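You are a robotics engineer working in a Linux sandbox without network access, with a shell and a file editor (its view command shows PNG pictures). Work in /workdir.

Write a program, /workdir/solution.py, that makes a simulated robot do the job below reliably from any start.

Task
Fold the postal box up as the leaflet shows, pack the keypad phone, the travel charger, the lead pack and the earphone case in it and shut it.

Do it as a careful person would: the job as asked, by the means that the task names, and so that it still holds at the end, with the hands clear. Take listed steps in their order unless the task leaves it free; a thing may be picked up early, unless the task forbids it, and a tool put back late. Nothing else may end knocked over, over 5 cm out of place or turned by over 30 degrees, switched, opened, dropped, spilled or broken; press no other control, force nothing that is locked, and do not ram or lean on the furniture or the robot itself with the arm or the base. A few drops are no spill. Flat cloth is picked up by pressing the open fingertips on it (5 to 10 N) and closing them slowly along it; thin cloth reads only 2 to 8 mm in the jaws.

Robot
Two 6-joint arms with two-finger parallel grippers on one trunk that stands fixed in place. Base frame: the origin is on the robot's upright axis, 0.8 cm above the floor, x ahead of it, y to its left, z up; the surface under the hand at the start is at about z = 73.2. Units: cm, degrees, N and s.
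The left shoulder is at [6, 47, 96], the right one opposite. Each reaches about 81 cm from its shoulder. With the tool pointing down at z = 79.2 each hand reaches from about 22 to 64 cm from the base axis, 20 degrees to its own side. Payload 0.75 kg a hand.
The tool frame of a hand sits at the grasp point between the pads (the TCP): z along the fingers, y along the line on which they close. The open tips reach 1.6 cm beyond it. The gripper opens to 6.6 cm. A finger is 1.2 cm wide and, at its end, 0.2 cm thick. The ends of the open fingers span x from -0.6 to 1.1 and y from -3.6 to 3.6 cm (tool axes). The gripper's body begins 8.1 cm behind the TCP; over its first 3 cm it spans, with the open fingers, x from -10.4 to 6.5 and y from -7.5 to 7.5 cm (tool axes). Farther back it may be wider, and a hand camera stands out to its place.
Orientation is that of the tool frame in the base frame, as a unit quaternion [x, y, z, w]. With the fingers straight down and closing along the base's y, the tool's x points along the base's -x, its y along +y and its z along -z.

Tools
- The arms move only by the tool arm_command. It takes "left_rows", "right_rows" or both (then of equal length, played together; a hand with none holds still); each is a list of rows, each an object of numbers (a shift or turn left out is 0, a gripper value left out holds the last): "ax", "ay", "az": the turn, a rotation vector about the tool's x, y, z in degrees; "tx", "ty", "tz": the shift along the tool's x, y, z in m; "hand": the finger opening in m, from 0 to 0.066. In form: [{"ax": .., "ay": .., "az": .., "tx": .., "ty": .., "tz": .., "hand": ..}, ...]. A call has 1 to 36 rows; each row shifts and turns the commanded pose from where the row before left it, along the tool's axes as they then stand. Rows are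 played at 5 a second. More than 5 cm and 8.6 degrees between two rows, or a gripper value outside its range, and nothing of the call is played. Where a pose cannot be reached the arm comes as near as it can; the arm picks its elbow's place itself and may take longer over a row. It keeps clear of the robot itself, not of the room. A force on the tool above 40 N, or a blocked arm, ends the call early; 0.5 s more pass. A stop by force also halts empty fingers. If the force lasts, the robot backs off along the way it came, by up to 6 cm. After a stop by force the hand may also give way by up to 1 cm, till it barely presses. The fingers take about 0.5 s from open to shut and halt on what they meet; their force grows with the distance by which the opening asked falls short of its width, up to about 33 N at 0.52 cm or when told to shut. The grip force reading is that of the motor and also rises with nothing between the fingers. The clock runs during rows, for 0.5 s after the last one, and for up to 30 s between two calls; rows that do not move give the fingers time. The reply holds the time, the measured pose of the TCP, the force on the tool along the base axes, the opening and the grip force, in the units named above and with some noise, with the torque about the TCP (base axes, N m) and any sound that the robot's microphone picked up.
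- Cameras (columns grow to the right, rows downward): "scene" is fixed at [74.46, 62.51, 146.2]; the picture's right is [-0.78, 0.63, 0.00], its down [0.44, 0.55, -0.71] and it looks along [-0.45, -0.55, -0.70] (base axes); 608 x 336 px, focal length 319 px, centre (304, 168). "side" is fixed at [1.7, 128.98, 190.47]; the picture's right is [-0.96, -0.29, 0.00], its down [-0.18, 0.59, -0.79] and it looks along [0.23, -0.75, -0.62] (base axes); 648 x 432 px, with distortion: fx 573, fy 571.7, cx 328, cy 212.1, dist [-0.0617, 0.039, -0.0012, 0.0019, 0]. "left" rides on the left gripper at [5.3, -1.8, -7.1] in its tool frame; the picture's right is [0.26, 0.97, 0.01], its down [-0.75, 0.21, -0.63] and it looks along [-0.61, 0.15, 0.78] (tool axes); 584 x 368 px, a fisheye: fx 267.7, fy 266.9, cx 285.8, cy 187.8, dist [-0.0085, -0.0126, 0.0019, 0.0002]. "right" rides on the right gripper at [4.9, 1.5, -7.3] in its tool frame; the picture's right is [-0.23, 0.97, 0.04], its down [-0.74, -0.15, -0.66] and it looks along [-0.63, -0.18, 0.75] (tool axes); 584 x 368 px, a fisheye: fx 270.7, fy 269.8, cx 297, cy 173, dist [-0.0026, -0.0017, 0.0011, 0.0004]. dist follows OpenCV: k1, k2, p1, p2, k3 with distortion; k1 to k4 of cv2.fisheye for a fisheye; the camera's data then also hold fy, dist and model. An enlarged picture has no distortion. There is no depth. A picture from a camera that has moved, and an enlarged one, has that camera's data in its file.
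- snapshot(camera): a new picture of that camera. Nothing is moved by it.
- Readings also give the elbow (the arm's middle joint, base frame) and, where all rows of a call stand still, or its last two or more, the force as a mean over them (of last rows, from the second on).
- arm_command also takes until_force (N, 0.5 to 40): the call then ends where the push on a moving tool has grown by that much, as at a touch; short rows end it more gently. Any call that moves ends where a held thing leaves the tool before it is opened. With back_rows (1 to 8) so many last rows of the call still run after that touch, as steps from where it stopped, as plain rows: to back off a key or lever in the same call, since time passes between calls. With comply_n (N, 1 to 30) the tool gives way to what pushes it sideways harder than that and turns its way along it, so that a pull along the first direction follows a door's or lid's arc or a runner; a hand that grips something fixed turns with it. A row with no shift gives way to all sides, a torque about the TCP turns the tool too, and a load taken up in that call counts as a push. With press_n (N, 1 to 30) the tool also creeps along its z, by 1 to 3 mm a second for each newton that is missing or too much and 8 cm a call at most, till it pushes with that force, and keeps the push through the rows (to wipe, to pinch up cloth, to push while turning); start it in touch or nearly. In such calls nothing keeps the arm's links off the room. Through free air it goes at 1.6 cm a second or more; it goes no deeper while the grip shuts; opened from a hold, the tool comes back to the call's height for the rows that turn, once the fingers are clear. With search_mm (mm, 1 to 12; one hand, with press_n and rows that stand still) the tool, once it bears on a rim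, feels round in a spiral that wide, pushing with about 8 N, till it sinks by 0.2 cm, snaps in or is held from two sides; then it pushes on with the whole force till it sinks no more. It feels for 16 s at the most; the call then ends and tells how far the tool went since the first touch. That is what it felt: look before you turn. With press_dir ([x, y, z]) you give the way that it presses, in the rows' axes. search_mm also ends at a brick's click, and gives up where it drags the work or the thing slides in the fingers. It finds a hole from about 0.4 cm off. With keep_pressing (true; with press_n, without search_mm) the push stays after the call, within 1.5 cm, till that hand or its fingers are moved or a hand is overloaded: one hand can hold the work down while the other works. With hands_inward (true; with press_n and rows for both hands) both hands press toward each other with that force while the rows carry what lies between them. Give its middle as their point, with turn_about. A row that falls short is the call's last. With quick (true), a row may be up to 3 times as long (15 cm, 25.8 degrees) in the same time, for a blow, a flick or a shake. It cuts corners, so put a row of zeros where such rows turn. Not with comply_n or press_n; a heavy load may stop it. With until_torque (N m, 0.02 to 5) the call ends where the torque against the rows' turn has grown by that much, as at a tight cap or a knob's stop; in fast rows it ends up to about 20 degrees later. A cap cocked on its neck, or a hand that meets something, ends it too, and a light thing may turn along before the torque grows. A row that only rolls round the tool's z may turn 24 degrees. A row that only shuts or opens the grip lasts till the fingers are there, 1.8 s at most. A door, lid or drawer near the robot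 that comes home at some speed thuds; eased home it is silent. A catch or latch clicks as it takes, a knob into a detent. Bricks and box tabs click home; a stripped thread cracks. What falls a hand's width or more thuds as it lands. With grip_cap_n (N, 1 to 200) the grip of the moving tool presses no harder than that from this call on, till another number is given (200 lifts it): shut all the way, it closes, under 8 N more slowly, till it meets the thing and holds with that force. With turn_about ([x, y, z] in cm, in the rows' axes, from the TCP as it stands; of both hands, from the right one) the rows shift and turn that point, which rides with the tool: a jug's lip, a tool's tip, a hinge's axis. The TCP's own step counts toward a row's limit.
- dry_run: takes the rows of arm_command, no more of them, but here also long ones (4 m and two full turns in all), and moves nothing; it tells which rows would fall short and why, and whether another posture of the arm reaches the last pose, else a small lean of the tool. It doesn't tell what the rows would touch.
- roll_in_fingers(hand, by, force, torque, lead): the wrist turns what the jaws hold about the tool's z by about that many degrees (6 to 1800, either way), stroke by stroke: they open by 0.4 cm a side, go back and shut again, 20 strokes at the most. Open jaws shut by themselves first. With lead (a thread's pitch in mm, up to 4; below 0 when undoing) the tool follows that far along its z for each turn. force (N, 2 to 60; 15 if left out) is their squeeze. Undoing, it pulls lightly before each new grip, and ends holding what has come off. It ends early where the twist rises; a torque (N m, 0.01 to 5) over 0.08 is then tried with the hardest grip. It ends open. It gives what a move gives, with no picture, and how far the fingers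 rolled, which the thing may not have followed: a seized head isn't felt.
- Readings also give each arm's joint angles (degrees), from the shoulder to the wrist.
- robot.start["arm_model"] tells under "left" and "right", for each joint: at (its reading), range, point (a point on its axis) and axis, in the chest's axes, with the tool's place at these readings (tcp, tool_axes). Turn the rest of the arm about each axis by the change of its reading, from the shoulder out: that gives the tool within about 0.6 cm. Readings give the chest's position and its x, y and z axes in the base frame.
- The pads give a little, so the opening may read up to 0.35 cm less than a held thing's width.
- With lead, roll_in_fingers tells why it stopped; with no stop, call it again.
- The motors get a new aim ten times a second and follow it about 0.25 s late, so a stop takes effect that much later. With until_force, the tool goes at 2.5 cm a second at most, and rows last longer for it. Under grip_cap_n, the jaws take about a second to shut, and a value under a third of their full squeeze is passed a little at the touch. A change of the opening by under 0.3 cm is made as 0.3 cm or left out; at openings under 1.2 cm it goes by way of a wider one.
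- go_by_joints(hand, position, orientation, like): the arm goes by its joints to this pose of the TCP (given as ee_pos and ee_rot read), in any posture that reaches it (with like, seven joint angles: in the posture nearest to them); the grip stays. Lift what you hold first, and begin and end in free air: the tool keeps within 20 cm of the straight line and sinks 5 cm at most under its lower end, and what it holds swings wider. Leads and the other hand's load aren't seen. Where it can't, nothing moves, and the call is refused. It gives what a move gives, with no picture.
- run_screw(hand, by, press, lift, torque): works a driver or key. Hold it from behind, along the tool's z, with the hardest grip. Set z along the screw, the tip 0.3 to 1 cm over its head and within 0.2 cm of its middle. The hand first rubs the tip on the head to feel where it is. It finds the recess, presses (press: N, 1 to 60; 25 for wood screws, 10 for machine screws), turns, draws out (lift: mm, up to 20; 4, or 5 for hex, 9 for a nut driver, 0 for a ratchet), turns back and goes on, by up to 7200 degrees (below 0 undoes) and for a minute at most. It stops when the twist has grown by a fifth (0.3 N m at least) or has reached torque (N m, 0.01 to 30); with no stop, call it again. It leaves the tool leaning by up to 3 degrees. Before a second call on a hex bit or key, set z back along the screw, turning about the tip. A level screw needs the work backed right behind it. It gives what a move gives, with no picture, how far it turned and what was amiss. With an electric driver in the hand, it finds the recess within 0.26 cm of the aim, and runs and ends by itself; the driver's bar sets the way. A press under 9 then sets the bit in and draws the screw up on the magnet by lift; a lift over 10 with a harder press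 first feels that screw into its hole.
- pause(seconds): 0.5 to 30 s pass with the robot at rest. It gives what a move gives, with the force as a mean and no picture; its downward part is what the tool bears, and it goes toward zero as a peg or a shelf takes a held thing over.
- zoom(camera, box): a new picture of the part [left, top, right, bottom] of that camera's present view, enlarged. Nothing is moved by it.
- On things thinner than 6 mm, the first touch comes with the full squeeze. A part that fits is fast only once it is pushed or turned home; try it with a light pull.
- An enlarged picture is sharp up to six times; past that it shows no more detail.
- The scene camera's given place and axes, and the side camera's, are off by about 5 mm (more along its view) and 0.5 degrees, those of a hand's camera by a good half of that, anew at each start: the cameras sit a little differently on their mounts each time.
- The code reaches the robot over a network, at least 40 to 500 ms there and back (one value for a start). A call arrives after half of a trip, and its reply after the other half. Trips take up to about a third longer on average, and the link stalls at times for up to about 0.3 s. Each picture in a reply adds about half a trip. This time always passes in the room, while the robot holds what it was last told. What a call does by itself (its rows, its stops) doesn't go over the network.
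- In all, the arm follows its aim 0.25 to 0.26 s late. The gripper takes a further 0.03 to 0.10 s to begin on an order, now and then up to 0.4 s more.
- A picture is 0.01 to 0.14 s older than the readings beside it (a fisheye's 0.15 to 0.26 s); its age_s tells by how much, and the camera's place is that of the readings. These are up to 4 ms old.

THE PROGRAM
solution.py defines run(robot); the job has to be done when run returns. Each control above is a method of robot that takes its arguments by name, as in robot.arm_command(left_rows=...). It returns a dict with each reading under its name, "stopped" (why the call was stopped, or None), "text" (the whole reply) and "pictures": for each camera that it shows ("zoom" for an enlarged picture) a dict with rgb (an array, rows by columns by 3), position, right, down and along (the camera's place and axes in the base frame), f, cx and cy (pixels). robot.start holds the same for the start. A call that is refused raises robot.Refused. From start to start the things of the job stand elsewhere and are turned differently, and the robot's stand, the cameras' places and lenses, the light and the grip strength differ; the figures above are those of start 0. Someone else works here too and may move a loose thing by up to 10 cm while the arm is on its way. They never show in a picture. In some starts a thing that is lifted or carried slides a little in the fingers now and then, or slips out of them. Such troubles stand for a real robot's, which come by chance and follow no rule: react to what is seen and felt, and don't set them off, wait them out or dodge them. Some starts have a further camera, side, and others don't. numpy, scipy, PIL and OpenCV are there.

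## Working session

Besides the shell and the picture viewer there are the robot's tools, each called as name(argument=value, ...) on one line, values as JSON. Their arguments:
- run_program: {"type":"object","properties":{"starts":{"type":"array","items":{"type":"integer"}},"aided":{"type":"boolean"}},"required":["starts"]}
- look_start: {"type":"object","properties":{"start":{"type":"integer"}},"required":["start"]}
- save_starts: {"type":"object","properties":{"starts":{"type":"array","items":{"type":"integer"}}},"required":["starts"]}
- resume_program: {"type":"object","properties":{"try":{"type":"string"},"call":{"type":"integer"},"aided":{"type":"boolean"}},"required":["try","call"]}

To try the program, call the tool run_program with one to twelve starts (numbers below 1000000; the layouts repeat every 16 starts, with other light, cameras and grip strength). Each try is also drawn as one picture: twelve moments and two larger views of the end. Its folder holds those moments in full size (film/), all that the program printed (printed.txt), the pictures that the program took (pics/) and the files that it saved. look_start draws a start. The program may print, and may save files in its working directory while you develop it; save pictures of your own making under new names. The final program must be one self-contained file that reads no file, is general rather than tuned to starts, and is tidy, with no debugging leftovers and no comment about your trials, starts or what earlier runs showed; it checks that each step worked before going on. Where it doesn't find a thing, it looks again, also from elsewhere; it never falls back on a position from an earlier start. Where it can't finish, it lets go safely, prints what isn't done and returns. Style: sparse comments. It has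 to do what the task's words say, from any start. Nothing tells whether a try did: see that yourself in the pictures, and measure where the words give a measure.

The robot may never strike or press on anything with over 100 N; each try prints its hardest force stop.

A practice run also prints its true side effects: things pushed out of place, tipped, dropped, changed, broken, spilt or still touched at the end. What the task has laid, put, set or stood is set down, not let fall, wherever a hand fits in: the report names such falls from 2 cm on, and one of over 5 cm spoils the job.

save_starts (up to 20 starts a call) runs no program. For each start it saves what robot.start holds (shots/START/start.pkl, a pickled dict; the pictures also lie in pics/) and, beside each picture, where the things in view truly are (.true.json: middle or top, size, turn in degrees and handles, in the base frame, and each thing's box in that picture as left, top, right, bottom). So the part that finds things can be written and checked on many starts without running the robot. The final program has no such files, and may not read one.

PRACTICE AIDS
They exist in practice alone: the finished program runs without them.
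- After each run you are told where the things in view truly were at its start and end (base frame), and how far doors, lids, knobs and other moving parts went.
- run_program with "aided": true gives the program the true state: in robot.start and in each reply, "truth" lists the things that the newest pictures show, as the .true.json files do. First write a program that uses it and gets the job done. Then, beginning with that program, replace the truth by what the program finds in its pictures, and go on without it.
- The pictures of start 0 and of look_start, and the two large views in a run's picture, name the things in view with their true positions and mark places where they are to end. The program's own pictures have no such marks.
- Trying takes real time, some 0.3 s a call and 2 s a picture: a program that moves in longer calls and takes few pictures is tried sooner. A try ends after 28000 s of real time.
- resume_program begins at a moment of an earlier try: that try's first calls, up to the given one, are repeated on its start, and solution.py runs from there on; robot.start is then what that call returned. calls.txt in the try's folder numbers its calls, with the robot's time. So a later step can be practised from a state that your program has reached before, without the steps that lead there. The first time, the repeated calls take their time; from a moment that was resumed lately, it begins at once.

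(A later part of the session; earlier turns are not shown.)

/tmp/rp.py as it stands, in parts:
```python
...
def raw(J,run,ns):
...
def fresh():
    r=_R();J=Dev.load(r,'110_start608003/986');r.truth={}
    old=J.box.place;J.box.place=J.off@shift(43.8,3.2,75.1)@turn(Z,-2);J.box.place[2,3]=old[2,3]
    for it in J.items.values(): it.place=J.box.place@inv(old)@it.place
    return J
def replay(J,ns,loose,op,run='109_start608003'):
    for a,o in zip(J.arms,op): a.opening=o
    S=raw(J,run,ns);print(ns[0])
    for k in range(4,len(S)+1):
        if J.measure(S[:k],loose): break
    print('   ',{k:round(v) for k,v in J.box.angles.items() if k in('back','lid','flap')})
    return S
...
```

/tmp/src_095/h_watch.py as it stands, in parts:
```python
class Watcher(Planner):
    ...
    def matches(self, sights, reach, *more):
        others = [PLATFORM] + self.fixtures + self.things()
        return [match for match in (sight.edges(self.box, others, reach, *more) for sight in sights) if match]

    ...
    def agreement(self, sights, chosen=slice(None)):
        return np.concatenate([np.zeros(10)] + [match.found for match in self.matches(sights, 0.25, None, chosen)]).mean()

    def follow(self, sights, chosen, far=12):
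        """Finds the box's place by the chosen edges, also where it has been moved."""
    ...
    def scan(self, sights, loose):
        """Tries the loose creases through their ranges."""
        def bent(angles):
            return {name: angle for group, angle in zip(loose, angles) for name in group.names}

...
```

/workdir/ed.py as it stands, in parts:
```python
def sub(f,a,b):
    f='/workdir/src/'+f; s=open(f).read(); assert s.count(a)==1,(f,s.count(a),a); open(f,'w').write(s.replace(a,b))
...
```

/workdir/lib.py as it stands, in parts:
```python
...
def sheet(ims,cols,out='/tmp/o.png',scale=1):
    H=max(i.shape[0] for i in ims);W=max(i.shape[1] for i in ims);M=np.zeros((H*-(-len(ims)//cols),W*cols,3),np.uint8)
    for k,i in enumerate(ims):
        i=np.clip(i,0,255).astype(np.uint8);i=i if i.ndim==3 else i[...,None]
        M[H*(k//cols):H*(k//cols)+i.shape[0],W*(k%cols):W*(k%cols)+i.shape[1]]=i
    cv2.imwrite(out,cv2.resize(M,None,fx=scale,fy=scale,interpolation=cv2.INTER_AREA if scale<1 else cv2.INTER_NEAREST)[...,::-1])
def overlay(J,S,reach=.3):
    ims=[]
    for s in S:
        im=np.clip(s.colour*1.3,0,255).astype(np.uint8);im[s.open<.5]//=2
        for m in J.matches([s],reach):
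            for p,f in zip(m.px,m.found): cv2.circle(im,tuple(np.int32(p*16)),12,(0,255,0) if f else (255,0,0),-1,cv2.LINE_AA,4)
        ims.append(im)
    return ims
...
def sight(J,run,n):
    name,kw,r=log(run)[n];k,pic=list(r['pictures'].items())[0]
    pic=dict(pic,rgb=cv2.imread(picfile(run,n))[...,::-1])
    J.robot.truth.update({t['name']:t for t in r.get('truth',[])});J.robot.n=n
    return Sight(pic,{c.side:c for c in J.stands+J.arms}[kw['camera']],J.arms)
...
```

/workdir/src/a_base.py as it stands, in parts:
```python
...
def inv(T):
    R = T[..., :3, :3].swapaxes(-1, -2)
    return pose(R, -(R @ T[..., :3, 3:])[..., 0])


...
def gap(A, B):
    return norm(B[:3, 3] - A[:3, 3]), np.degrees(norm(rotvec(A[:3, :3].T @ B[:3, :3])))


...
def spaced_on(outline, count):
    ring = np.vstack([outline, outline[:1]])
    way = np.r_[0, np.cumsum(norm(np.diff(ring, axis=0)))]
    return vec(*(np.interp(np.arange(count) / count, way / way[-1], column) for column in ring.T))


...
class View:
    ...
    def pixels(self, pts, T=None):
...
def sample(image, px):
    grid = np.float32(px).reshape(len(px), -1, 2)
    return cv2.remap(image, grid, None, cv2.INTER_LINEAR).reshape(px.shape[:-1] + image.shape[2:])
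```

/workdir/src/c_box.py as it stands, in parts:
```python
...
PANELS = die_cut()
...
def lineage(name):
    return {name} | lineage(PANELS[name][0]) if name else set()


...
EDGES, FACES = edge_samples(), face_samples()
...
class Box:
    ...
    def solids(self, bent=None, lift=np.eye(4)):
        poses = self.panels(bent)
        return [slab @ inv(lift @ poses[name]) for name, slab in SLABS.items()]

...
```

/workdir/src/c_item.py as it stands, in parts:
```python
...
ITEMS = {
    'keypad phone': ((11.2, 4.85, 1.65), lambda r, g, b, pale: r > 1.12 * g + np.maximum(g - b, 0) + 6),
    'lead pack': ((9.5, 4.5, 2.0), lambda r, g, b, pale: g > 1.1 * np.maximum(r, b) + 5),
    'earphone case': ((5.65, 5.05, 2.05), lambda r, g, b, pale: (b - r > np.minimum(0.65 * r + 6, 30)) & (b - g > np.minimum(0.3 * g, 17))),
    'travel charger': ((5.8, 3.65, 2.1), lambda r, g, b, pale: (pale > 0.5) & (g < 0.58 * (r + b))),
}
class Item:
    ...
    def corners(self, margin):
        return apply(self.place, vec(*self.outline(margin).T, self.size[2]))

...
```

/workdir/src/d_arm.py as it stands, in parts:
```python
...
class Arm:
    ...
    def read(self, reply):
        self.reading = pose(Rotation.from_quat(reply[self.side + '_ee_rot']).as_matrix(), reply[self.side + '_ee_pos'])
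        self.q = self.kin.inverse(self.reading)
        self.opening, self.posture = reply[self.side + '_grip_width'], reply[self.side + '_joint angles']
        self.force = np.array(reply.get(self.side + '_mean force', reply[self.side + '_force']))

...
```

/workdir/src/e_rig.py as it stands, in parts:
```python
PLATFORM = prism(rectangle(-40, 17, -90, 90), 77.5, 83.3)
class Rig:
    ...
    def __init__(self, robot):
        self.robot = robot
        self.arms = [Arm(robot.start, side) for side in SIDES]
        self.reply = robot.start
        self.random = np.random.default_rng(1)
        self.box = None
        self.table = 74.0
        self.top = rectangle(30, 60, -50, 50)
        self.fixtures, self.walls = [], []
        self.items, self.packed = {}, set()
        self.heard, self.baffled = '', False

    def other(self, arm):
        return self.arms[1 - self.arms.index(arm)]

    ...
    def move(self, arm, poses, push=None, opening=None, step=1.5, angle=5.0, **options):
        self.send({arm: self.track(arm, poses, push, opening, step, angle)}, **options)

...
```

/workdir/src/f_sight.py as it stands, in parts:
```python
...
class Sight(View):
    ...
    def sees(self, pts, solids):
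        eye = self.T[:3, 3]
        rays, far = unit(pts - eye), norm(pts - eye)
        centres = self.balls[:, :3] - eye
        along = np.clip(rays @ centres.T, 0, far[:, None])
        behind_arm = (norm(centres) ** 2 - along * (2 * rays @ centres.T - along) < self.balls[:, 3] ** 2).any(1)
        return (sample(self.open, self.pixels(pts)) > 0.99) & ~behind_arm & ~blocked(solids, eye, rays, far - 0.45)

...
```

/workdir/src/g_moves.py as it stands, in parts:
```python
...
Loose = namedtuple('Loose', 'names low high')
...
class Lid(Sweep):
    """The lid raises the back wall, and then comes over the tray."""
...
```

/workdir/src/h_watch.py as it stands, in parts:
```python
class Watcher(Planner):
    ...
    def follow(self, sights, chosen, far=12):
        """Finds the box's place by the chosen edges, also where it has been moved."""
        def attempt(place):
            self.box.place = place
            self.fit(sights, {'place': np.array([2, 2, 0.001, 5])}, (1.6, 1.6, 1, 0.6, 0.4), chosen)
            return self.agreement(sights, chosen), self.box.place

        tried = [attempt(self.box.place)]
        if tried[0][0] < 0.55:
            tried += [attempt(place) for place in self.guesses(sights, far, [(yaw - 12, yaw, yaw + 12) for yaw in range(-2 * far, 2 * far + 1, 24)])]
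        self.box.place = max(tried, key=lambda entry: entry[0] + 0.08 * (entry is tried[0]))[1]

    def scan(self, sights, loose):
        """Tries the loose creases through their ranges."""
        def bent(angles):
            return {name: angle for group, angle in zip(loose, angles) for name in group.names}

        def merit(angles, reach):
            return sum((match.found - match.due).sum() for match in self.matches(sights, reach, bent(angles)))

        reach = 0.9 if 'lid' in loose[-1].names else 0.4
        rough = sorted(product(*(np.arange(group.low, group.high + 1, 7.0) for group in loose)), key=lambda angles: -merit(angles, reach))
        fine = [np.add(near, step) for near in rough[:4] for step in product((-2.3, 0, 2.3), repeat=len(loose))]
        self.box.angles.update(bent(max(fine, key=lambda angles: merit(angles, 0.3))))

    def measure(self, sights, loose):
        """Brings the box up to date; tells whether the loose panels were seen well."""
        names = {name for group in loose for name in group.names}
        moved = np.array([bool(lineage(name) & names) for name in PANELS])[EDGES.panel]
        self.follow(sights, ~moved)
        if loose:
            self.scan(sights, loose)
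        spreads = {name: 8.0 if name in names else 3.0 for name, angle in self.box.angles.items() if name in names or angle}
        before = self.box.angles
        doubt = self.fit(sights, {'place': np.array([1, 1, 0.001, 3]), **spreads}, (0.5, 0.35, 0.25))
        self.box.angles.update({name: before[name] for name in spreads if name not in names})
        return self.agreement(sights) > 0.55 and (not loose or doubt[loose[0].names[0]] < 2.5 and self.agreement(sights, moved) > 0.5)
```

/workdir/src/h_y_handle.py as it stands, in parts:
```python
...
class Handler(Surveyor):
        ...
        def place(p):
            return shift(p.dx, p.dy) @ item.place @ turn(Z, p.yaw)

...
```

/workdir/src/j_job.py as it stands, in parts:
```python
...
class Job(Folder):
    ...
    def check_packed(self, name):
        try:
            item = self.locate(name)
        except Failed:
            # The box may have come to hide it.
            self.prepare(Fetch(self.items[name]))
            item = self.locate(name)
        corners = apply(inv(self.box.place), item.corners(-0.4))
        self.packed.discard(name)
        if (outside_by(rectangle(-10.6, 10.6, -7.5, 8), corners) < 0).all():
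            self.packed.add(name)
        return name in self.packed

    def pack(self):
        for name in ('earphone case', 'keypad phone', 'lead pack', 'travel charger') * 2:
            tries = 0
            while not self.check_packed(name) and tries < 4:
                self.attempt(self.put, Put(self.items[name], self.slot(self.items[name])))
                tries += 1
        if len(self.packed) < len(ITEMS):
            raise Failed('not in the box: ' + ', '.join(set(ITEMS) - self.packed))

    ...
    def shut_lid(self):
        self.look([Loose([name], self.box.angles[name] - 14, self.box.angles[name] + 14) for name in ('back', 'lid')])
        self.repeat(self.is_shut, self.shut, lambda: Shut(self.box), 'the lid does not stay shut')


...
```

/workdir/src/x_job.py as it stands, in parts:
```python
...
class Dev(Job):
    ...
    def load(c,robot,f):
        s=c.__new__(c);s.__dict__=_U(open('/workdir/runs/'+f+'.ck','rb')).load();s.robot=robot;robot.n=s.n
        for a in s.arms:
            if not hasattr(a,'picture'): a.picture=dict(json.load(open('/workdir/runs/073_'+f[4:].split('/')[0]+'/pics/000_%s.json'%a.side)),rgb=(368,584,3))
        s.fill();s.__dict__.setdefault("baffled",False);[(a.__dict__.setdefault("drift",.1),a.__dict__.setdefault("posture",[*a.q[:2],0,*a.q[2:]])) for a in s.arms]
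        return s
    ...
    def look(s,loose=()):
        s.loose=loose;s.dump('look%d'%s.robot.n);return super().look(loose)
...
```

```bash
cd /workdir && cat src/i_fold.py src/x_dev.py src/x_job.py
```

```text
class Folder(Handler):
    """Carries out the moves on the box."""

    def play(self, arm, stages, jaws=True, more=0, rest=0, step=0.7, angle=5.0):
        """Plays stages while the other hand takes up what the table's friction cannot; returns how far it trails."""
        place, holder = self.box.place, self.other(arm)
        poses = place @ [stage.pose for stage in stages]
        points = [apply(T, TIP_Z * Z) if stage.point is None else apply(place, stage.point) for stage, T in zip(stages, poses)]
        forces = np.array([stage.push + more * stage.way for stage in stages]) @ place[:3, :3].T
        tracks = {arm: self.track(arm, poses, wrench(forces, points - poses[:, :3, 3]),
                                  [stage.opening for stage in stages] if jaws else None, step, angle)}
        if holder.engaged:
            level = np.array([push[:3] * (1, 1, 0) for _, push, _ in tracks[arm]])
            shares = np.linspace(1, 0, 11)[:, None, None] * (1 - 2.5 / np.maximum(norm(level), 2.5))[:, None]
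            pushes = wrench(holder.push[2] * Z - shares * level, TIP_Z * holder.goal[:3, 2]).swapaxes(0, 1)
            tracks[holder] = [(holder.aim, row[short_of(holder.MOST_GIVE, holder.give(holder.aim, row)[1]).argmin()], None)
                              for row in pushes]
        self.send(tracks, rest)
        self.note(arm, stages[-1], more)
        return self.trailing(arm, points[-1])

    def trailing(self, arm, point):
        return (point - apply(arm.pose @ inv(arm.goal), point)) @ self.box.place[:3, :3]

    def drive(self, arm, stages, piece, stuck=4.0):
        """Plays stages piece by piece; what the hand trails by is made up partly by force and partly by way."""
        force = lead = 0
        for i in list(range(0, len(stages), piece)) + [-1, -1]:
            part = stages[i:][:piece]
            soft = arm.give(arm.aim, wrench(self.box.place[:3, :3] @ part[-1].way))[1]
            miss = self.play(arm, part, more=np.clip(force + lead / soft, -5, 14))
            lag = miss @ part[-1].way
            if part[-1] is stages[-1] and lag < 0.15 or norm(miss) > 2.5 and lag < 0 or lag > stuck:
                break
            share = 1 / (1 + 25 * soft ** 2)
            force, lead = force + 0.7 * lag * (1 - share) / soft, lead + 0.7 * lag * share
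        return miss

    def prepare(self, move):
        """Finds a stance; where there is none, makes room and moves the box first."""
        p = self.stance(move)
        for _ in range(3):
            p = self.stance(move, p) if p.fault > 0.3 else p
            if p.fault < 0.5:
                break
            target, better = self.place_for(move)
            if better.fault > p.fault - 0.3:
                break
            tips = [apply(target @ stage.pose, np.vstack(fingers(stage.opening))[::8]) for stage in move.stages(better)]
            self.clear(np.vstack(tips + [apply(blend(self.box.place, target, t), self.box.points()) for t in (0.3, 0.65, 1)]))
            self.carry(target)
            if move.item:
                move.item = self.locate(move.item.name)
            p = self.stance(move, better)
        if p.fault > 4:
            raise Failed('the hands find no room')
        return p

    def clear(self, taken):
        sights = self.overview()
        for name in ITEMS:
            if name not in self.packed:
                self.find_item(name, sights)
                if distance([self.items[name].solid], taken).min() < 1.2:
                    self.set_aside(name, [taken])

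    def carry(self, target):
        for share, bow in ((1, 0), (1, 3), (0.5, 0), (0.5, 2), (0.25, 0)):
            goal, angles = blend(self.box.place, target, share), self.box.angles
            if max(np.divide(gap(self.box.place, goal), (0.6, 2))) < 1:
                return
            moves = [Carry(self.box, name, goal, bow) for name in ('side+', 'side-', 'front') if angles[name] > 70]
            moves += [Drag(self.box, goal, bow)] * (angles['back'] < 5)
            move, p = min(((move, self.stance(move)) for move in moves), key=lambda pair: pair[1].score + 0.3 * bool(pair[0].hold))
            if p.fault < 1 / share:
                break
        before = self.box.place
        (self.drag if move.hold else self.pull)(move, p)
        self.box.place = goal
        for arm in self.arms:
            self.withdraw(arm)
        self.look()
        for name in self.packed:
            self.items[name].place = self.box.place @ inv(before) @ self.items[name].place

    def pull(self, move, p):
        self.park(self.other(p.arm))
        self.hover(p.arm, move.grip(p), 4.0)
        self.confirm()
        self.descend(p.arm, move.grip(p), 3.5)
        self.jaws(p.arm, 0)
        self.play(p.arm, move.stages(p, 8), False, step=1.2, angle=3)
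        self.settle(p.arm, 0.3)
        self.jaws(p.arm, 4.0)

    def drag(self, move, p):
        spots, tracks = {p.arm: move.grip(p), self.other(p.arm): move.hold.pose(p)}, {}
        far, wide = gap(np.eye(4), move.lift)
        lifts = np.array([stage.lift for stage in move.stages(p, int(far + wide / 2) + 3)])
        for arm, T in spots.items():
            self.press(arm, T, move.hold.force)
            poses = self.box.place @ lifts @ T
            ways = np.gradient(poses[:, :3, 3], axis=0)
            pushes = wrench(move.hold.force * (0.25 * ways / (norm(ways)[:, None] + 0.05) - Z))
            tracks[arm] = [(q, push, None) for q, push in zip(arm.joints(poses), pushes)]
        self.confirm()
        self.send(tracks)

    def confirm(self, within=2.0):
        """Looks whether the box is still in its place; a hand that has gone to look comes back."""
        before, waiting = self.box.place, [(arm, arm.goal, arm.asked) for arm in self.arms]
        if not self.look() or gap(before, self.box.place)[0] > within:
            raise Failed('the box has moved')
        for arm, T, opening in waiting:
            if gap(arm.goal, T)[0] > 1:
                self.travel(arm, T, opening)

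    def lift(self, move, p):
        """Takes a flat panel up by friction, far enough for its edge to stay off the table."""
        arm = p.arm
        for thrust in move.thrust * np.roll([1, 1.25, 0.8, 1.4, 1], 3 * self.baffled):
            if not move.flat():
                return
            self.descend(arm, move.beside(p).pose)
            flat = move.stage(p, {}, move.first_lean, 0, -6)
            down = 2 if arm.digs_in(-(self.box.place @ self.box.crease(move.name))[:3, 1]) else 6
            self.play(arm, [flat._replace(pose=shift(z=-0.4) @ move.beside(p).pose), move.stage(p, {}, move.first_lean, thrust, -down),
                            move.stage(p, {}, p.lean, thrust, -1)], step=0.3, angle=3)
            self.play(arm, [move.lifted(p, t * move.top, thrust) for t in (0.15, 0.4, 0.7, 1)], step=2, angle=8)
            self.play(arm, [move.lifted(p, 0.7 * move.top, 0.3 * thrust), move.beside(p)], step=0.4)
            self.look([group._replace(low=0, high=min(group.high, self.box.angles[group.names[0]] + 42)) for group in move.loose])
        raise Failed(f'the {move.name} does not come up')

    def begin(self, move):
        p = self.prepare(move)
        self.press(self.other(p.arm), move.hold.pose(p), move.hold.force)
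        self.hover(p.arm, *move.stages(p)[0][:2])
        self.confirm()
        return p

    def swing(self, move):
        p = self.begin(move)
        self.lift(move, p)
        if move.beside(p).opening != p.arm.asked:
            self.withdraw(p.arm)
            self.hover(p.arm, *move.beside(p)[:2])
        self.descend(p.arm, move.beside(p).pose)
        self.drive(p.arm, move.stroke(p), 4)
        return p

    def sweep(self, move):
        p = self.swing(move)
        self.box.angles.update({name: max(set_after(angle), self.box.angles[name]) for name, angle in move.bent(move.to).items()})
        self.play(p.arm, [move.swung(p, angle) for angle in np.linspace(move.to, move.edge()[1] - 15, 9)[1:]], step=1.5)
        self.withdraw(p.arm)

    def roll(self, move):
        p = self.swing(move)
        self.drive(p.arm, [move.rolled(p, t) for t in np.linspace(0, 4, 12)], 3)
        holder = self.other(p.arm)
        self.move(holder, holder.goal, 0.3 * holder.push)
        self.play(p.arm, [move.rolled(p, t) for t in np.linspace(4, 5, 6)])
        for force in (0, 10, 14, 18, 20):
            self.jaws(p.arm, 0, rest=3)
            if force and not self.heard:
                # The tabs stand over their slots; rocking the grip draws them down.
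                self.play(p.arm, [move.rolled(p, 7)], False, force, angle=2)
            self.send({p.arm: [(p.arm.aim, FREE, p.arm.opening + wider) for wider in np.repeat((0.35, 0.7, 1.05), 3)]})
            if self.heard or p.arm.opening > 3.7:
                break
            self.play(p.arm, [move.rolled(p, 6)], False)
        self.box.angles.update(LOCKED)
        self.play(p.arm, [move.rolled(p, 3.5)._replace(push=np.zeros(3))])
        self.withdraw(p.arm)

    def tuck(self, move):
        p = self.begin(move)
        stages = move.stroke(p)
        self.descend(p.arm, stages[0].pose)
        self.drive(p.arm, stages[1:], 5)
        self.play(p.arm, [move.stage(p, angle)._replace(push=np.zeros(3)) for angle in (140, 110, 80)], step=1.5)
        self.withdraw(p.arm)

    def put(self, move):
        if not self.in_reach(move.item):
            self.prepare(Fetch(move.item))
            self.set_aside(move.item.name, [])
            return
        p = self.prepare(move)
        self.transfer(p, move.item, self.box.place @ move.slot @ turn(Z, p.flip), True)

    def together(self, places, *stages):
        """Plays a stage for each hand, by where that hand takes the box to be; returns how far each trails."""
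        tracks, points = {}, {}
        for (arm, place), stage in zip(places.items(), stages):
            T, points[arm] = place @ stage.pose, apply(place, stage.point)
            tracks[arm] = self.track(arm, T, wrench(place[:3, :3] @ stage.push, points[arm] - T[:3, 3]), stage.opening, 0.4, 2.5)
        self.send(tracks)
        self.note(arm, stages[-1])
        return {arm: self.trailing(arm, point) for arm, point in points.items()}

    def bring_lid(self, move, p):
        """The box slides against the front hand meanwhile; returns where each hand has felt it."""
        rear, front = p.arm, self.other(p.arm)
        self.hover(front, Guide.pose(p), 0)
        front.engaged = True
        self.hover(rear, *move.beside(p)[:2])
        self.confirm()
        self.descend(front, Guide.pose(p))
        self.descend(rear, move.beside(p).pose)
        miss = self.drive(rear, move.stroke(p), 4)
        if miss[2] < -1:
            raise Failed('the wings do not go in')
        self.box.angles.update(move.bent(move.to))
        touched = apply(inv(self.box.place) @ front.pose, TIP_Z * Z)[1] + WALL_Y + HALF
        places = {rear: self.box.place @ shift(y=-miss[1]), front: self.box.place @ shift(y=touched)}
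        self.together({rear: places[rear]}, move.behind(p, 0.5, 1.5))
        self.withdraw(front)
        self.confirm(1.5)
        return places

    def lead_flap(self, move, p, places):
        front, lid = self.other(p.arm), max(self.box.angles['lid'], 68)

        def pinch(*how):
            stage = move.pinch(p, *how)
            return self.together(places, move.behind(p, max(stage.push[1], 0) + 0.8), stage)[front]

        def goes_in(most):
            for flap in (72, 90, most):
                if pinch(lid, flap, 3, 0.8)[1] > 0.9:
                    raise Failed('the flap is caught')
                self.settle(front, 0.25, 1)
            for arm in places:
                self.settle(arm, tries=1)
            return pinch(80, most)[2] > -0.9

        astride = move.pinch(p, lid, 55)
        self.hover(front, *astride[:2])
        self.descend(front, inv(self.box.place) @ places[front] @ astride.pose, 3)
        if lid < 80 and not any(goes_in(most) for most in (99, 108, 117)):
            raise Failed('the flap does not go in')
        for how in ((83, 70, 1.8, 2), (84, 40, 2.5, 2), (88, 35, 3.5, 3), (91, 35, 3.5, 5), (89, 35, 3.5, 0))[lid >= 80:]:
            pinch(*how)
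        self.box.angles.update(back=88, lid=92, flap=88)

    def shut(self, move):
        self.box.angles['flap'] = min(self.box.angles['flap'], 70)
        p = self.prepare(move)
        front = self.other(p.arm)
        try:
            self.lead_flap(move, p, self.bring_lid(move, p))
        finally:
            # A lid that does not hold gets the room and the time to show it.
            if front.engaged:
                self.withdraw(front)
                self.move(front, self.box.place @ Guide.pose(p, -13, 13, 25, front.asked))
            self.clear_hands()
            self.robot.pause(seconds=10)


def wrap(deg, period=360):
    return (deg + period / 2) % period - period / 2


import pickle
LOG=[]
def _slim(r): return {**r,'pictures':{k:{a:b for a,b in v.items() if a!='rgb'} for k,v in r.get('pictures',{}).items()}}
class Rec:
    def __init__(s,robot):
        s.r=robot; s.start=robot.start; s.Refused=robot.Refused; s.n=0; s.truth={}
        LOG.append(('start',{},_slim(robot.start),0))
    def __getattr__(s,name):
        def f(**kw):
            s.n+=1
            r=getattr(s.r,name)(**kw)
            LOG.append((name,kw,_slim(r),s.n))
            if name=='arm_command':
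                s.truth={}
                for l in r['text'].split('\n'):
                    if 'short by' in l or 'thud' in l or 'crack' in l: print('  TEXT',s.n,l[:10],l[-90:])
            s.truth.update({t['name']:t for t in r.get('truth',[])})
            return r
        return f
    def save(s):
        pickle.dump(LOG,open('log.pkl','wb'))
import json, time, traceback, glob
def show(p): return ' '.join(f'{k.replace("hold_","h")}={v:.1f}' if k!='arm' else v.side for k,v in vars(p).items())
def tname(k):
    n=k.replace('postal box ','').replace('lid ','').replace('wall top','rim').replace(' wall','')
    if n.startswith('left '): n=n[5:]+'-'
    if n.startswith('right '): n=n[6:]+'+'
    return n
class _P(pickle.Pickler):
    def persistent_id(s,o):
        if isinstance(o,type) and globals().get(o.__name__) is o and o.__module__==Rec.__module__: return o.__name__
class _U(pickle.Unpickler):
    def persistent_load(s,n): return globals()[n]
STEPS='survey raise_sides turn_in_ears roll_front_wall fold_lid_edges raise_back_wall pack shut_lid'.split()
class Dev(Job):
    walls=[];verbose=1;watch=();off=np.eye(4);step='survey'
    def dump(s,name):
        r=s.robot;s.n=r.n;s.robot=None;rep=s.reply;s.reply={k:v for k,v in rep.items() if k!='pictures'}
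        for c in s.stands: c.view.rgb=None
        for a in s.arms: a.picture=dict(a.picture,rgb=a.picture['rgb'].shape)
        _P(open(name+'.ck','wb')).dump(s.__dict__);s.robot=r;s.fill()
    def fill(s):
        for a in s.arms: a.picture['rgb']=np.zeros(a.picture['rgb'],np.uint8)
    def ck(s,name):
        s.dump(str(s.robot.n));print('CK',s.robot.n,name,'t=%.0f'%s.reply['clock'],flush=True)
    @classmethod
    def load(c,robot,f):
        s=c.__new__(c);s.__dict__=_U(open('/workdir/runs/'+f+'.ck','rb')).load();s.robot=robot;robot.n=s.n
        for a in s.arms:
            if not hasattr(a,'picture'): a.picture=dict(json.load(open('/workdir/runs/073_'+f[4:].split('/')[0]+'/pics/000_%s.json'%a.side)),rgb=(368,584,3))
        s.fill();s.__dict__.setdefault("baffled",False);[(a.__dict__.setdefault("drift",.1),a.__dict__.setdefault("posture",[*a.q[:2],0,*a.q[2:]])) for a in s.arms]
        return s
    @classmethod
    def auto(c,robot,*names):
        return c.load(robot,min(names,key=lambda f:abs(c.load(robot,f).reply['clock']-robot.start['clock'])))
    def attempt(s,work,move):
        s.ck(type(move).__name__+' '+(getattr(move,'name','') or move.item.name)+' '+str(getattr(move,'to','')));super().attempt(work,move)
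    def prepare(s,move):
        p=super().prepare(move);print(' plan',show(p));return p
    def place_for(s,move):
        T,p=super().place_for(move);print(' place',s.box.place[:2,3].round(1),heading(s.box.place).round(),'->',T[:2,3].round(1),heading(T).round(),'fault %.1f'%p.fault);return T,p
    def transfer(s,p,item,target,*a):
        print(' transfer',s.robot.n,item.name,item.place[:2,3].round(1),'->',target[:2,3].round(1),show(p));super().transfer(p,item,target,*a)
    def locate(s,name):
        n=s.robot.n;it=super().locate(name);t=s.robot.truth.get(name)
        if t: print('  item',s.robot.n,name,'calls',s.robot.n-n,'err',(apply(s.off,t['centre'])-it.place[:3,3])[:2].round(1),round(wrap(heading(it.place)-90-t['yaw'],180)),(it.size[1::-1]-t['size'][:2]).round(1),'box',apply(inv(s.box.place),it.place[:3,3])[:2].round(1),'tilt',t['tilt'])
        return it
    def tangles(s,T): return {tname(t['name']):t['now'] for t in T if 'now' in t and t['name'].startswith('postal')}
    def tplace(s):
        b=s.robot.truth.get('postal box');return b and [s.off@shift(*b['centre'])@turn(Z,b['yaw']),b['tilt']]
    def survey(s):
        super().survey();T=s.tplace()
        if T: s.off=s.box.place@inv(T[0]);print('survey',s.robot.n,(s.box.place-T[0])[:3,3].round(2))
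    def note(s,arm,stage,more=0):
        A=s.tangles(s.reply.get('truth',[]));e=s.box.place[:3,:3].T@(arm.pose[:3,3]-arm.goal[:3,3]);T=s.tplace()
        bb=' box %s %d %s'%((inv(s.box.place)@T[0])[:3,3].round(1),round(heading(inv(s.box.place)@T[0])),T[1]) if T else ''
        print('    .',s.robot.n,' '.join('%s %.0f/%.0f'%(k,v,A.get(k,np.nan)) for k,v in (stage.bent or {}).items()),'flap %.0f'%A.get('flap',np.nan) if s.step=='shut_lid' else '','e',e.round(1),'w',arm.opening,'m%.1f'%more,bb,'CLICK'*bool(s.heard and s.step=='roll_front_wall'))
    def look(s,loose=()):
        s.loose=loose;s.dump('look%d'%s.robot.n);return super().look(loose)
    def measure(s,sights,loose):
        ok=super().measure(sights,loose);A=s.tangles(s.robot.truth.values());T=s.tplace();E=s.box.angles
        D=inv(s.box.place)@T[0] if T else np.eye(4)
        bad=[k for k in A if abs(A[k]-E[k])>4]
        print('  look',s.robot.n,s.box.place[:2,3].round(1),heading(s.box.place).round(),'d%.2f'%norm(D[:2,3]),'ag%.2f'%s.agreement(sights),'' if ok else 'UNSURE',' '.join('%s=%.0f/%.0f'%(k,E[k],A.get(k,np.nan))+'!'*(k in bad) for k in dict.fromkeys([*(n for g in loose for n in g.names),*bad])))
        return ok
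    def go(s,last='shut_lid'):
        for k in STEPS[STEPS.index(s.step):STEPS.index(last)+1]: getattr(s,k)()
def _wrap(k,f):
    def g(s):
        s.step=k;f(s);print('DONE',k,s.robot.n,'t=%.0f'%s.reply['clock'],flush=True)
    g.__name__=k;return g
for _k in STEPS: setattr(Dev,_k,_wrap(_k,getattr(Dev,_k)))
_run=run
def run(robot):
    import sys
    robot=Rec(robot);so=sys.stdout;sys.stdout=open('dev.txt','w')
    try: main(robot)
    except Exception: traceback.print_exc(limit=-2,file=so);traceback.print_exc(limit=-4,file=sys.stdout)
    finally: robot.save();sys.stdout.close();sys.stdout=so
def _once(s):
    s.attempt(s.shut,Shut(s.box));r=s.robot.pause(seconds=10);print('END',s.tangles(s.robot.snapshot(camera='scene').get('truth',[])))
Dev.once=_once
_unit=unit;_said=set()
def unit(v):
    if (norm(v)==0).any():
        import sys;f=sys._getframe(1);k=(f.f_code.co_name,f.f_lineno,f.f_back.f_code.co_name)
        if k not in _said: _said.add(k);print('  ZERO',k)
    return _unit(v)
```

```bash
cd /workdir && time python3 /tmp/rp.py; cat /tmp/m.py; ls runs | tail -30; python3 -c "
import pickle
L=pickle.load(open('/tmp/lidset.pkl','rb'));print(len(L));print(L[:5],L[-8:])"
```

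```text
FLAP 48
1162
  look 986 [43.9  2.2] 2.0 d0.00 ag0.77  
    {'back': 34, 'lid': 0, 'flap': 48}
1185
  look 986 [43.7  2. ] 3.0 d0.00 ag0.52 UNSURE 
  look 986 [43.8  2. ] 3.0 d0.00 ag0.51 UNSURE 
  look 986 [43.8  2. ] 3.0 d0.00 ag0.48 UNSURE 
    {'back': 90, 'lid': 62, 'flap': 48}
1200
  look 986 [43.6  3.7] 3.0 d0.00 ag0.60  back=89/nan lid=82/nan
    {'back': 89, 'lid': 82, 'flap': 48}
1210
  look 986 [43.7  3.7] 3.0 d0.00 ag0.44 UNSURE 
    {'back': 89, 'lid': 82, 'flap': 48}
1230
  look 986 [43.7  1.7] 4.0 d0.00 ag0.53 UNSURE 
  look 986 [43.6  1.7] 4.0 d0.00 ag0.52 UNSURE 
  look 986 [43.6  1.7] 4.0 d0.00 ag0.53 UNSURE 
    {'back': 90, 'lid': 62, 'flap': 48}
1245
  look 986 [43.6  3.1] 4.0 d0.00 ag0.60  back=65/nan lid=98/nan
    {'back': 65, 'lid': 98, 'flap': 48}
FLAP 56
1162
  look 986 [43.9  2.2] 2.0 d0.00 ag0.75  
    {'back': 34, 'lid': 0, 'flap': 56}
1185
  look 986 [43.7  2. ] 3.0 d0.00 ag0.53 UNSURE 
  look 986 [43.7  2. ] 3.0 d0.00 ag0.51 UNSURE 
  look 986 [43.7  2. ] 3.0 d0.00 ag0.48 UNSURE 
    {'back': 90, 'lid': 62, 'flap': 56}
1200
  look 986 [43.7  3.7] 3.0 d0.00 ag0.60  back=91/nan lid=79/nan
    {'back': 91, 'lid': 79, 'flap': 56}
1210
  look 986 [43.7  3.7] 3.0 d0.00 ag0.47 UNSURE 
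    {'back': 91, 'lid': 79, 'flap': 56}
1230
  look 986 [43.7  1.7] 4.0 d0.00 ag0.52 UNSURE 
  look 986 [43.6  1.7] 4.0 d0.00 ag0.52 UNSURE 
  look 986 [43.6  1.7] 4.0 d0.00 ag0.52 UNSURE 
    {'back': 90, 'lid': 62, 'flap': 56}
1245
  look 986 [43.6  3.1] 4.0 d0.00 ag0.59  back=65/nan lid=93/nan
    {'back': 65, 'lid': 93, 'flap': 56}
FLAP 62
1162
  look 986 [43.9  2.2] 2.0 d0.00 ag0.83  
    {'back': 34, 'lid': 0, 'flap': 62}
1185
  look 986 [43.7  2. ] 3.0 d0.00 ag0.53 UNSURE 
  look 986 [43.7  2. ] 3.0 d0.00 ag0.51 UNSURE 
  look 986 [43.7  2. ] 3.0 d0.00 ag0.49 UNSURE 
    {'back': 90, 'lid': 62, 'flap': 62}
1200
  look 986 [43.6  3.8] 3.0 d0.00 ag0.58  back=104/nan lid=67/nan
    {'back': 104, 'lid': 67, 'flap': 62}
1210
  look 986 [43.6  3.8] 3.0 d0.00 ag0.45 UNSURE 
    {'back': 104, 'lid': 67, 'flap': 62}
1230
  look 986 [43.7  1.7] 4.0 d0.00 ag0.52 UNSURE 
  look 986 [43.6  1.7] 4.0 d0.00 ag0.52 UNSURE 
  look 986 [43.6  1.7] 4.0 d0.00 ag0.52 UNSURE 
    {'back': 90, 'lid': 62, 'flap': 62}
1245
  look 986 [43.6  3. ] 4.0 d0.00 ag0.59  back=65/nan lid=90/nan
    {'back': 65, 'lid': 90, 'flap': 62}
FLAP 70
1162
  look 986 [43.9  2.2] 2.0 d0.00 ag0.79  
    {'back': 34, 'lid': 0, 'flap': 70}
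1185
  look 986 [43.7  2. ] 3.0 d0.00 ag0.64  
    {'back': 90, 'lid': 62, 'flap': 70}
1200
  look 986 [43.7  3.4] 3.0 d0.00 ag0.55 UNSURE back=66/nan lid=19/nan
  look 986 [43.8  1.9] 3.0 d0.00 ag0.81  back=49/nan lid=36/nan
    {'back': 49, 'lid': 36, 'flap': 70}
1210
  look 986 [43.7  2. ] 3.0 d0.00 ag0.81  
    {'back': 49, 'lid': 36, 'flap': 70}
1230
  look 986 [43.7  1.7] 4.0 d0.00 ag0.64  
    {'back': 90, 'lid': 62, 'flap': 70}
1245
  look 986 [43.6  3.4] 4.0 d0.00 ag0.54 UNSURE back=100/nan lid=69/nan
    {'back': 100, 'lid': 69, 'flap': 70}
def main(robot):
    global Job
    Job=Dev;_run(robot)
106_start1214
106_start1217
107_start11206
107_start12807
107_start2400
107_start3601
107_start4802
107_start6403
107_start8004
107_start9605
108_start14408
108_start16009
108_start17610
108_start19211
108_start20812
108_start22413
108_start24014
108_start9605
109_start25615
109_start320000
109_start416001
109_start512002
109_start608003
109_start704004
109_start800006
109_start896007
110_start512002
110_start608003
110_start704004
110_start896007
236
[('083_start32', 924, 'raise_back_wall', 'full'), ('083_start32', 1112, 'shut_lid', 'full'), ('083_start32', 1163, 'shut_lid', 'full'), ('083_start32', 1216, 'shut_lid', 'full'), ('083_start32', 1241, 'shut_lid', 'full')] [('110_start608003', 1011, 'shut_lid', 'held'), ('110_start608003', 1039, 'shut_lid', 'full'), ('110_start704004', 887, 'raise_back_wall', 'full'), ('110_start704004', 1091, 'shut_lid', 'held'), ('110_start704004', 1120, 'shut_lid', 'full'), ('110_start896007', 877, 'raise_back_wall', 'full'), ('110_start896007', 1414, 'shut_lid', 'held'), ('110_start896007', 1442, 'shut_lid', 'full')]
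real	1m0.191s
user	1m0.285s
sys	0m0.092s
```

View /tmp/o.png

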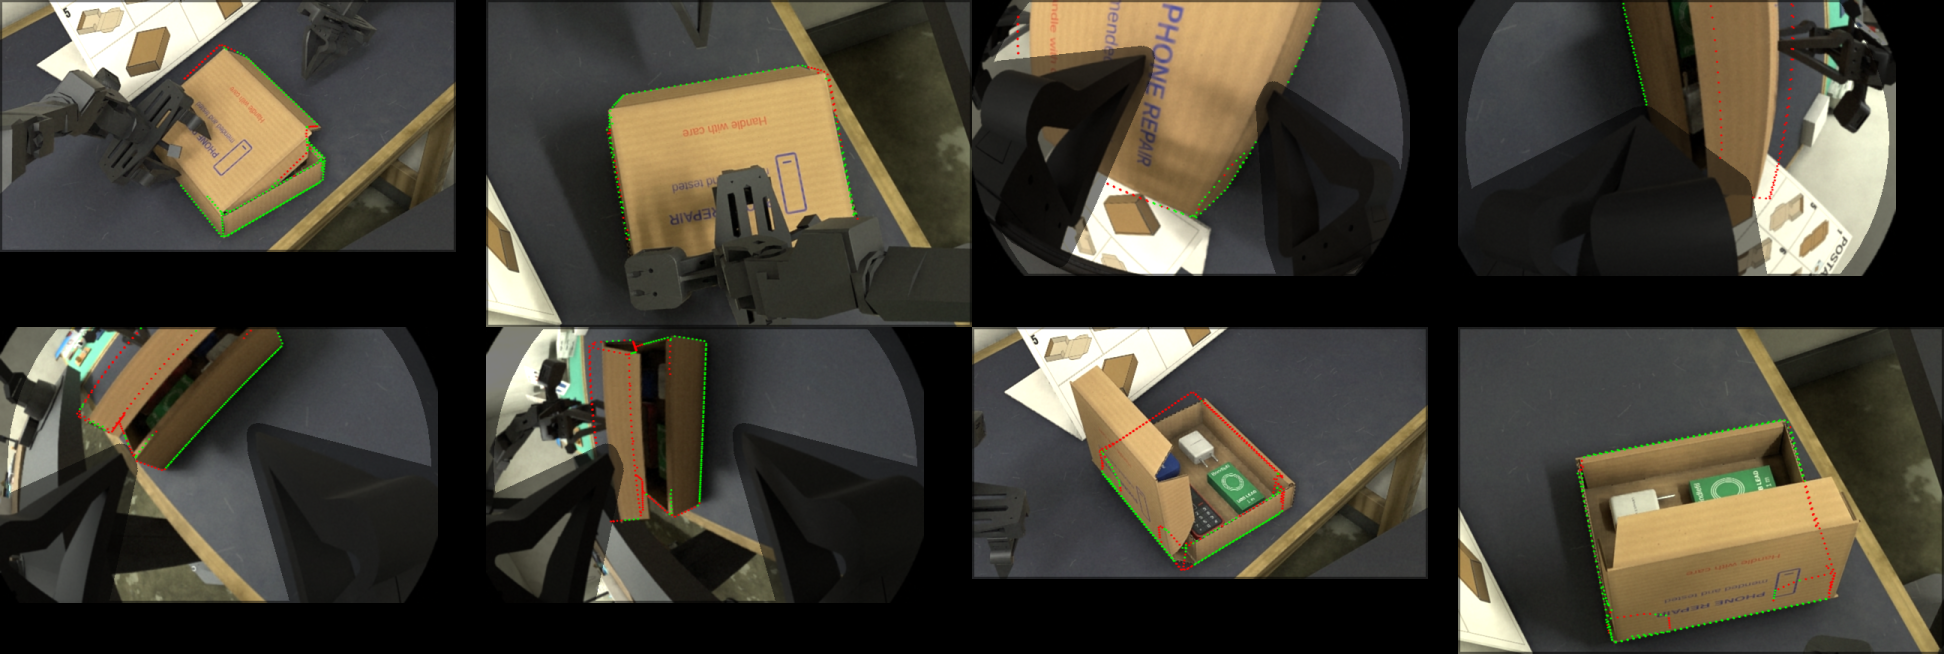

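```bash
cd /workdir && cat > /tmp/e.py <<'EOF'
exec(open('/workdir/ed.py').read())
sub('e_rig.py',"self.items, self.packed = {}, set()","self.items, self.packed = {}, {}")
sub('h_watch.py',"""        self.box.place = max(tried, key=lambda entry: entry[0] + 0.08 * (entry is tried[0]))[1]
""","""        self.box.place = max(tried, key=lambda entry: entry[0] + 0.08 * (entry is tried[0]))[1]
        for name, slot in self.packed.items():
            self.items[name].place = self.box.place @ slot

    def surprises(self, sights, bent=None):
        \"\"\"How many points on the packed things show where card should hide them, or the other way round.\"\"\"
        if not self.packed:
            return 0
        pts = np.vstack([spaced_on(self.items[name].corners(-1.3), 8) for name in self.packed])
        panels, others = self.box.solids(bent, self.box.place), self.fixtures + [PLATFORM]
        return sum((sight.sees(pts, others) & (sight.sees(pts, panels) == (sample(sight.card, sight.pixels(pts)) > 0.5))).sum() for sight in sights)

    def sway(self, by):
        return [Loose([name], self.box.angles[name] - by, self.box.angles[name] + by) for name in ('back', 'lid')]
""")
sub('h_watch.py',"""            return sum((match.found - match.due).sum() for match in self.matches(sights, reach, bent(angles)))
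""","""            edges = sum((match.found - match.due).sum() for match in self.matches(sights, reach, bent(angles)))
            return edges - 2 * self.surprises(sights, bent(angles))
""")
sub('h_watch.py',"""        self.follow(sights, ~moved)
        if loose:
            self.scan(sights, loose)
""","""        for self.box.place in [self.box.place] * 2:
            before = dict(self.box.angles)
            self.follow(sights, ~moved)
            if loose or before['back'] > 15 and self.agreement(sights) < 0.6:
                self.scan(sights, loose or self.sway(7))
            if max(abs(before[name] - self.box.angles[name]) for name in ('back', 'lid')) < 15:
                break
""")
sub('i_fold.py',"""        before = self.box.place
        (self.drag if""","""        (self.drag if""")
sub('i_fold.py',"""        self.look()
        for name in self.packed:
            self.items[name].place = self.box.place @ inv(before) @ self.items[name].place
""","""        self.look()
""")
sub('i_fold.py',"""        if not self.look() or gap(before, self.box.place)[0] > within:
""","""        sure = self.look()
        if gap(before, self.box.place)[0] > (within if sure else within / 3):
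""")
sub('i_fold.py',"front, lid = self.other(p.arm), max(self.box.angles['lid'], 68)","front, lid = self.other(p.arm), max(move.to - 90, 68)")
sub('j_job.py',"self.packed.discard(name)","self.packed.pop(name, None)")
sub('j_job.py',"self.packed.add(name)","self.packed[name] = inv(self.box.place) @ item.place")
sub('j_job.py',"set(ITEMS) - self.packed)","set(ITEMS) - set(self.packed))")
sub('j_job.py',"self.look([Loose([name], self.box.angles[name] - 14, self.box.angles[name] + 14) for name in ('back', 'lid')])","self.look(self.sway(14))")
sub('x_job.py',"""        return s
    @classmethod
    def auto""","""        if isinstance(s.packed,set): s.packed={k:inv(s.box.place)@s.items[k].place for k in s.packed}
        return s
    @classmethod
    def auto""")
EOF
python3 /tmp/e.py && time python3 /tmp/rp.py
```

```text
FLAP 48
1162
  look 986 [43.9  2.2] 2.0 d0.00 ag0.77  
    {'back': 34, 'lid': 0, 'flap': 48}
1185
  look 986 [43.7  2. ] 3.0 d0.00 ag0.75  
    {'back': 90, 'lid': 67, 'flap': 48}
1200
  look 986 [43.8  2. ] 3.0 d0.00 ag0.79  back=49/nan lid=36/nan
    {'back': 49, 'lid': 36, 'flap': 48}
1210
  look 986 [43.7  2. ] 3.0 d0.00 ag0.81  
    {'back': 49, 'lid': 36, 'flap': 48}
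1230
  look 986 [43.6  1.7] 4.0 d0.00 ag0.71  
    {'back': 90, 'lid': 69, 'flap': 48}
1245
  look 986 [43.7  1.6] 4.0 d0.00 ag0.81  back=49/nan lid=37/nan
    {'back': 49, 'lid': 37, 'flap': 48}
FLAP 56
1162
  look 986 [43.9  2.2] 2.0 d0.00 ag0.75  
    {'back': 34, 'lid': 0, 'flap': 56}
1185
  look 986 [43.7  2. ] 3.0 d0.00 ag0.85  
    {'back': 88, 'lid': 69, 'flap': 56}
1200
  look 986 [43.8  1.9] 3.0 d0.00 ag0.80  back=49/nan lid=36/nan
    {'back': 49, 'lid': 36, 'flap': 56}
1210
  look 986 [43.7  2. ] 3.0 d0.00 ag0.81  
    {'back': 49, 'lid': 36, 'flap': 56}
1230
  look 986 [43.6  1.7] 4.0 d0.00 ag0.81  
    {'back': 90, 'lid': 69, 'flap': 56}
1245
  look 986 [43.7  1.6] 4.0 d0.00 ag0.81  back=49/nan lid=37/nan
    {'back': 49, 'lid': 37, 'flap': 56}
FLAP 62
1162
  look 986 [43.9  2.2] 2.0 d0.00 ag0.83  
    {'back': 34, 'lid': 0, 'flap': 62}
1185
  look 986 [43.7  2. ] 3.0 d0.00 ag0.84  
    {'back': 92, 'lid': 64, 'flap': 62}
1200
  look 986 [43.8  1.9] 3.0 d0.00 ag0.82  back=49/nan lid=36/nan
    {'back': 49, 'lid': 36, 'flap': 62}
1210
  look 986 [43.7  2. ] 3.0 d0.00 ag0.82  
    {'back': 49, 'lid': 36, 'flap': 62}
1230
  look 986 [43.6  1.7] 4.0 d0.00 ag0.68  
    {'back': 95, 'lid': 62, 'flap': 62}
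1245
  look 986 [43.6  3.4] 4.0 d0.00 ag0.56  back=104/nan lid=67/nan
    {'back': 104, 'lid': 67, 'flap': 62}
FLAP 70
1162
  look 986 [43.9  2.2] 2.0 d0.00 ag0.79  
    {'back': 34, 'lid': 0, 'flap': 70}
1185
  look 986 [43.7  2. ] 3.0 d0.00 ag0.64  
    {'back': 90, 'lid': 62, 'flap': 70}
1200
  look 986 [43.8  1.9] 3.0 d0.00 ag0.80  back=49/nan lid=36/nan
    {'back': 49, 'lid': 36, 'flap': 70}
1210
  look 986 [43.7  2. ] 3.0 d0.00 ag0.81  
    {'back': 49, 'lid': 36, 'flap': 70}
1230
  look 986 [43.7  1.7] 4.0 d0.00 ag0.64  
    {'back': 90, 'lid': 62, 'flap': 70}
1245
  look 986 [43.7  1.6] 4.0 d0.00 ag0.81  back=49/nan lid=37/nan
    {'back': 49, 'lid': 37, 'flap': 70}
real	1m31.368s
user	1m31.386s
sys	0m0.147s
```

```bash
cd /workdir && cat > /tmp/t.py <<'EOF'
__name__='x'
exec(open('/tmp/rp.py').read())
J=fresh();J.box.angles.update(flap=62);LL=Lid(J.box,None,100).loose
replay(J,[1162,1163,1164,1165],(),(3,0.1))
J.box.angles.update(back=90,lid=62)
replay(J,[1230,1231,1232,1233,1235,1237],(),(6.6,0.1))
for a in J.arms:a.opening=6.6
S=raw(J,'109_start608003',[1245,1246,1247,1248])
moved=np.array([bool(lineage(name)&{'back','lid'}) for name in PANELS])[EDGES.panel]
print(J.box.place[:2,3]);J.follow(S,~moved);print(J.box.place[:2,3],J.agreement(S,~moved))
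for b,l in ((49,35),(56,28),(63,21),(42,42),(98,70),(91,84),(98,63)):
    bent=dict(back=b,lid=l)
    print(bent,[round(sum((m.found-m.due).sum() for m in J.matches(S,r,bent))) for r in (.9,.3)],[J.surprises([s],bent) for s in S])
ims=overlay(J,S)
for im,s in zip(ims,S):
    for p in s.pixels(np.vstack([spaced_on(J.items[name].corners(-1.3), 8) for name in J.packed])): cv2.circle(im,tuple(np.int32(p)),2,(0,255,255),-1)
sheet(ims+[s.card*255 for s in S],4,scale=.75)
EOF
python3 /tmp/t.py
```

```text
1162
  look 986 [43.9  2.2] 2.0 d0.00 ag0.83  
    {'back': 34, 'lid': 0, 'flap': 62}
1230
  look 986 [43.6  1.7] 4.0 d0.00 ag0.68  
    {'back': 95, 'lid': 62, 'flap': 62}
[43.64  1.67]
[43.61  3.47] 0.6136363636363636
{'back': 49, 'lid': 35} [-93, -146] [np.int64(14), np.int64(13), np.int64(0), np.int64(0)]
{'back': 56, 'lid': 28} [-65, -148] [np.int64(14), np.int64(12), np.int64(0), np.int64(0)]
{'back': 63, 'lid': 21} [50, -138] [np.int64(12), np.int64(5), np.int64(0), np.int64(0)]
{'back': 42, 'lid': 42} [-86, -132] [np.int64(16), np.int64(13), np.int64(0), np.int64(0)]
{'back': 98, 'lid': 70} [154, 66] [np.int64(11), np.int64(3), np.int64(0), np.int64(0)]
{'back': 91, 'lid': 84} [35, -31] [np.int64(11), np.int64(3), np.int64(0), np.int64(0)]
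{'back': 98, 'lid': 63} [77, 5] [np.int64(11), np.int64(3), np.int64(0), np.int64(0)]
```

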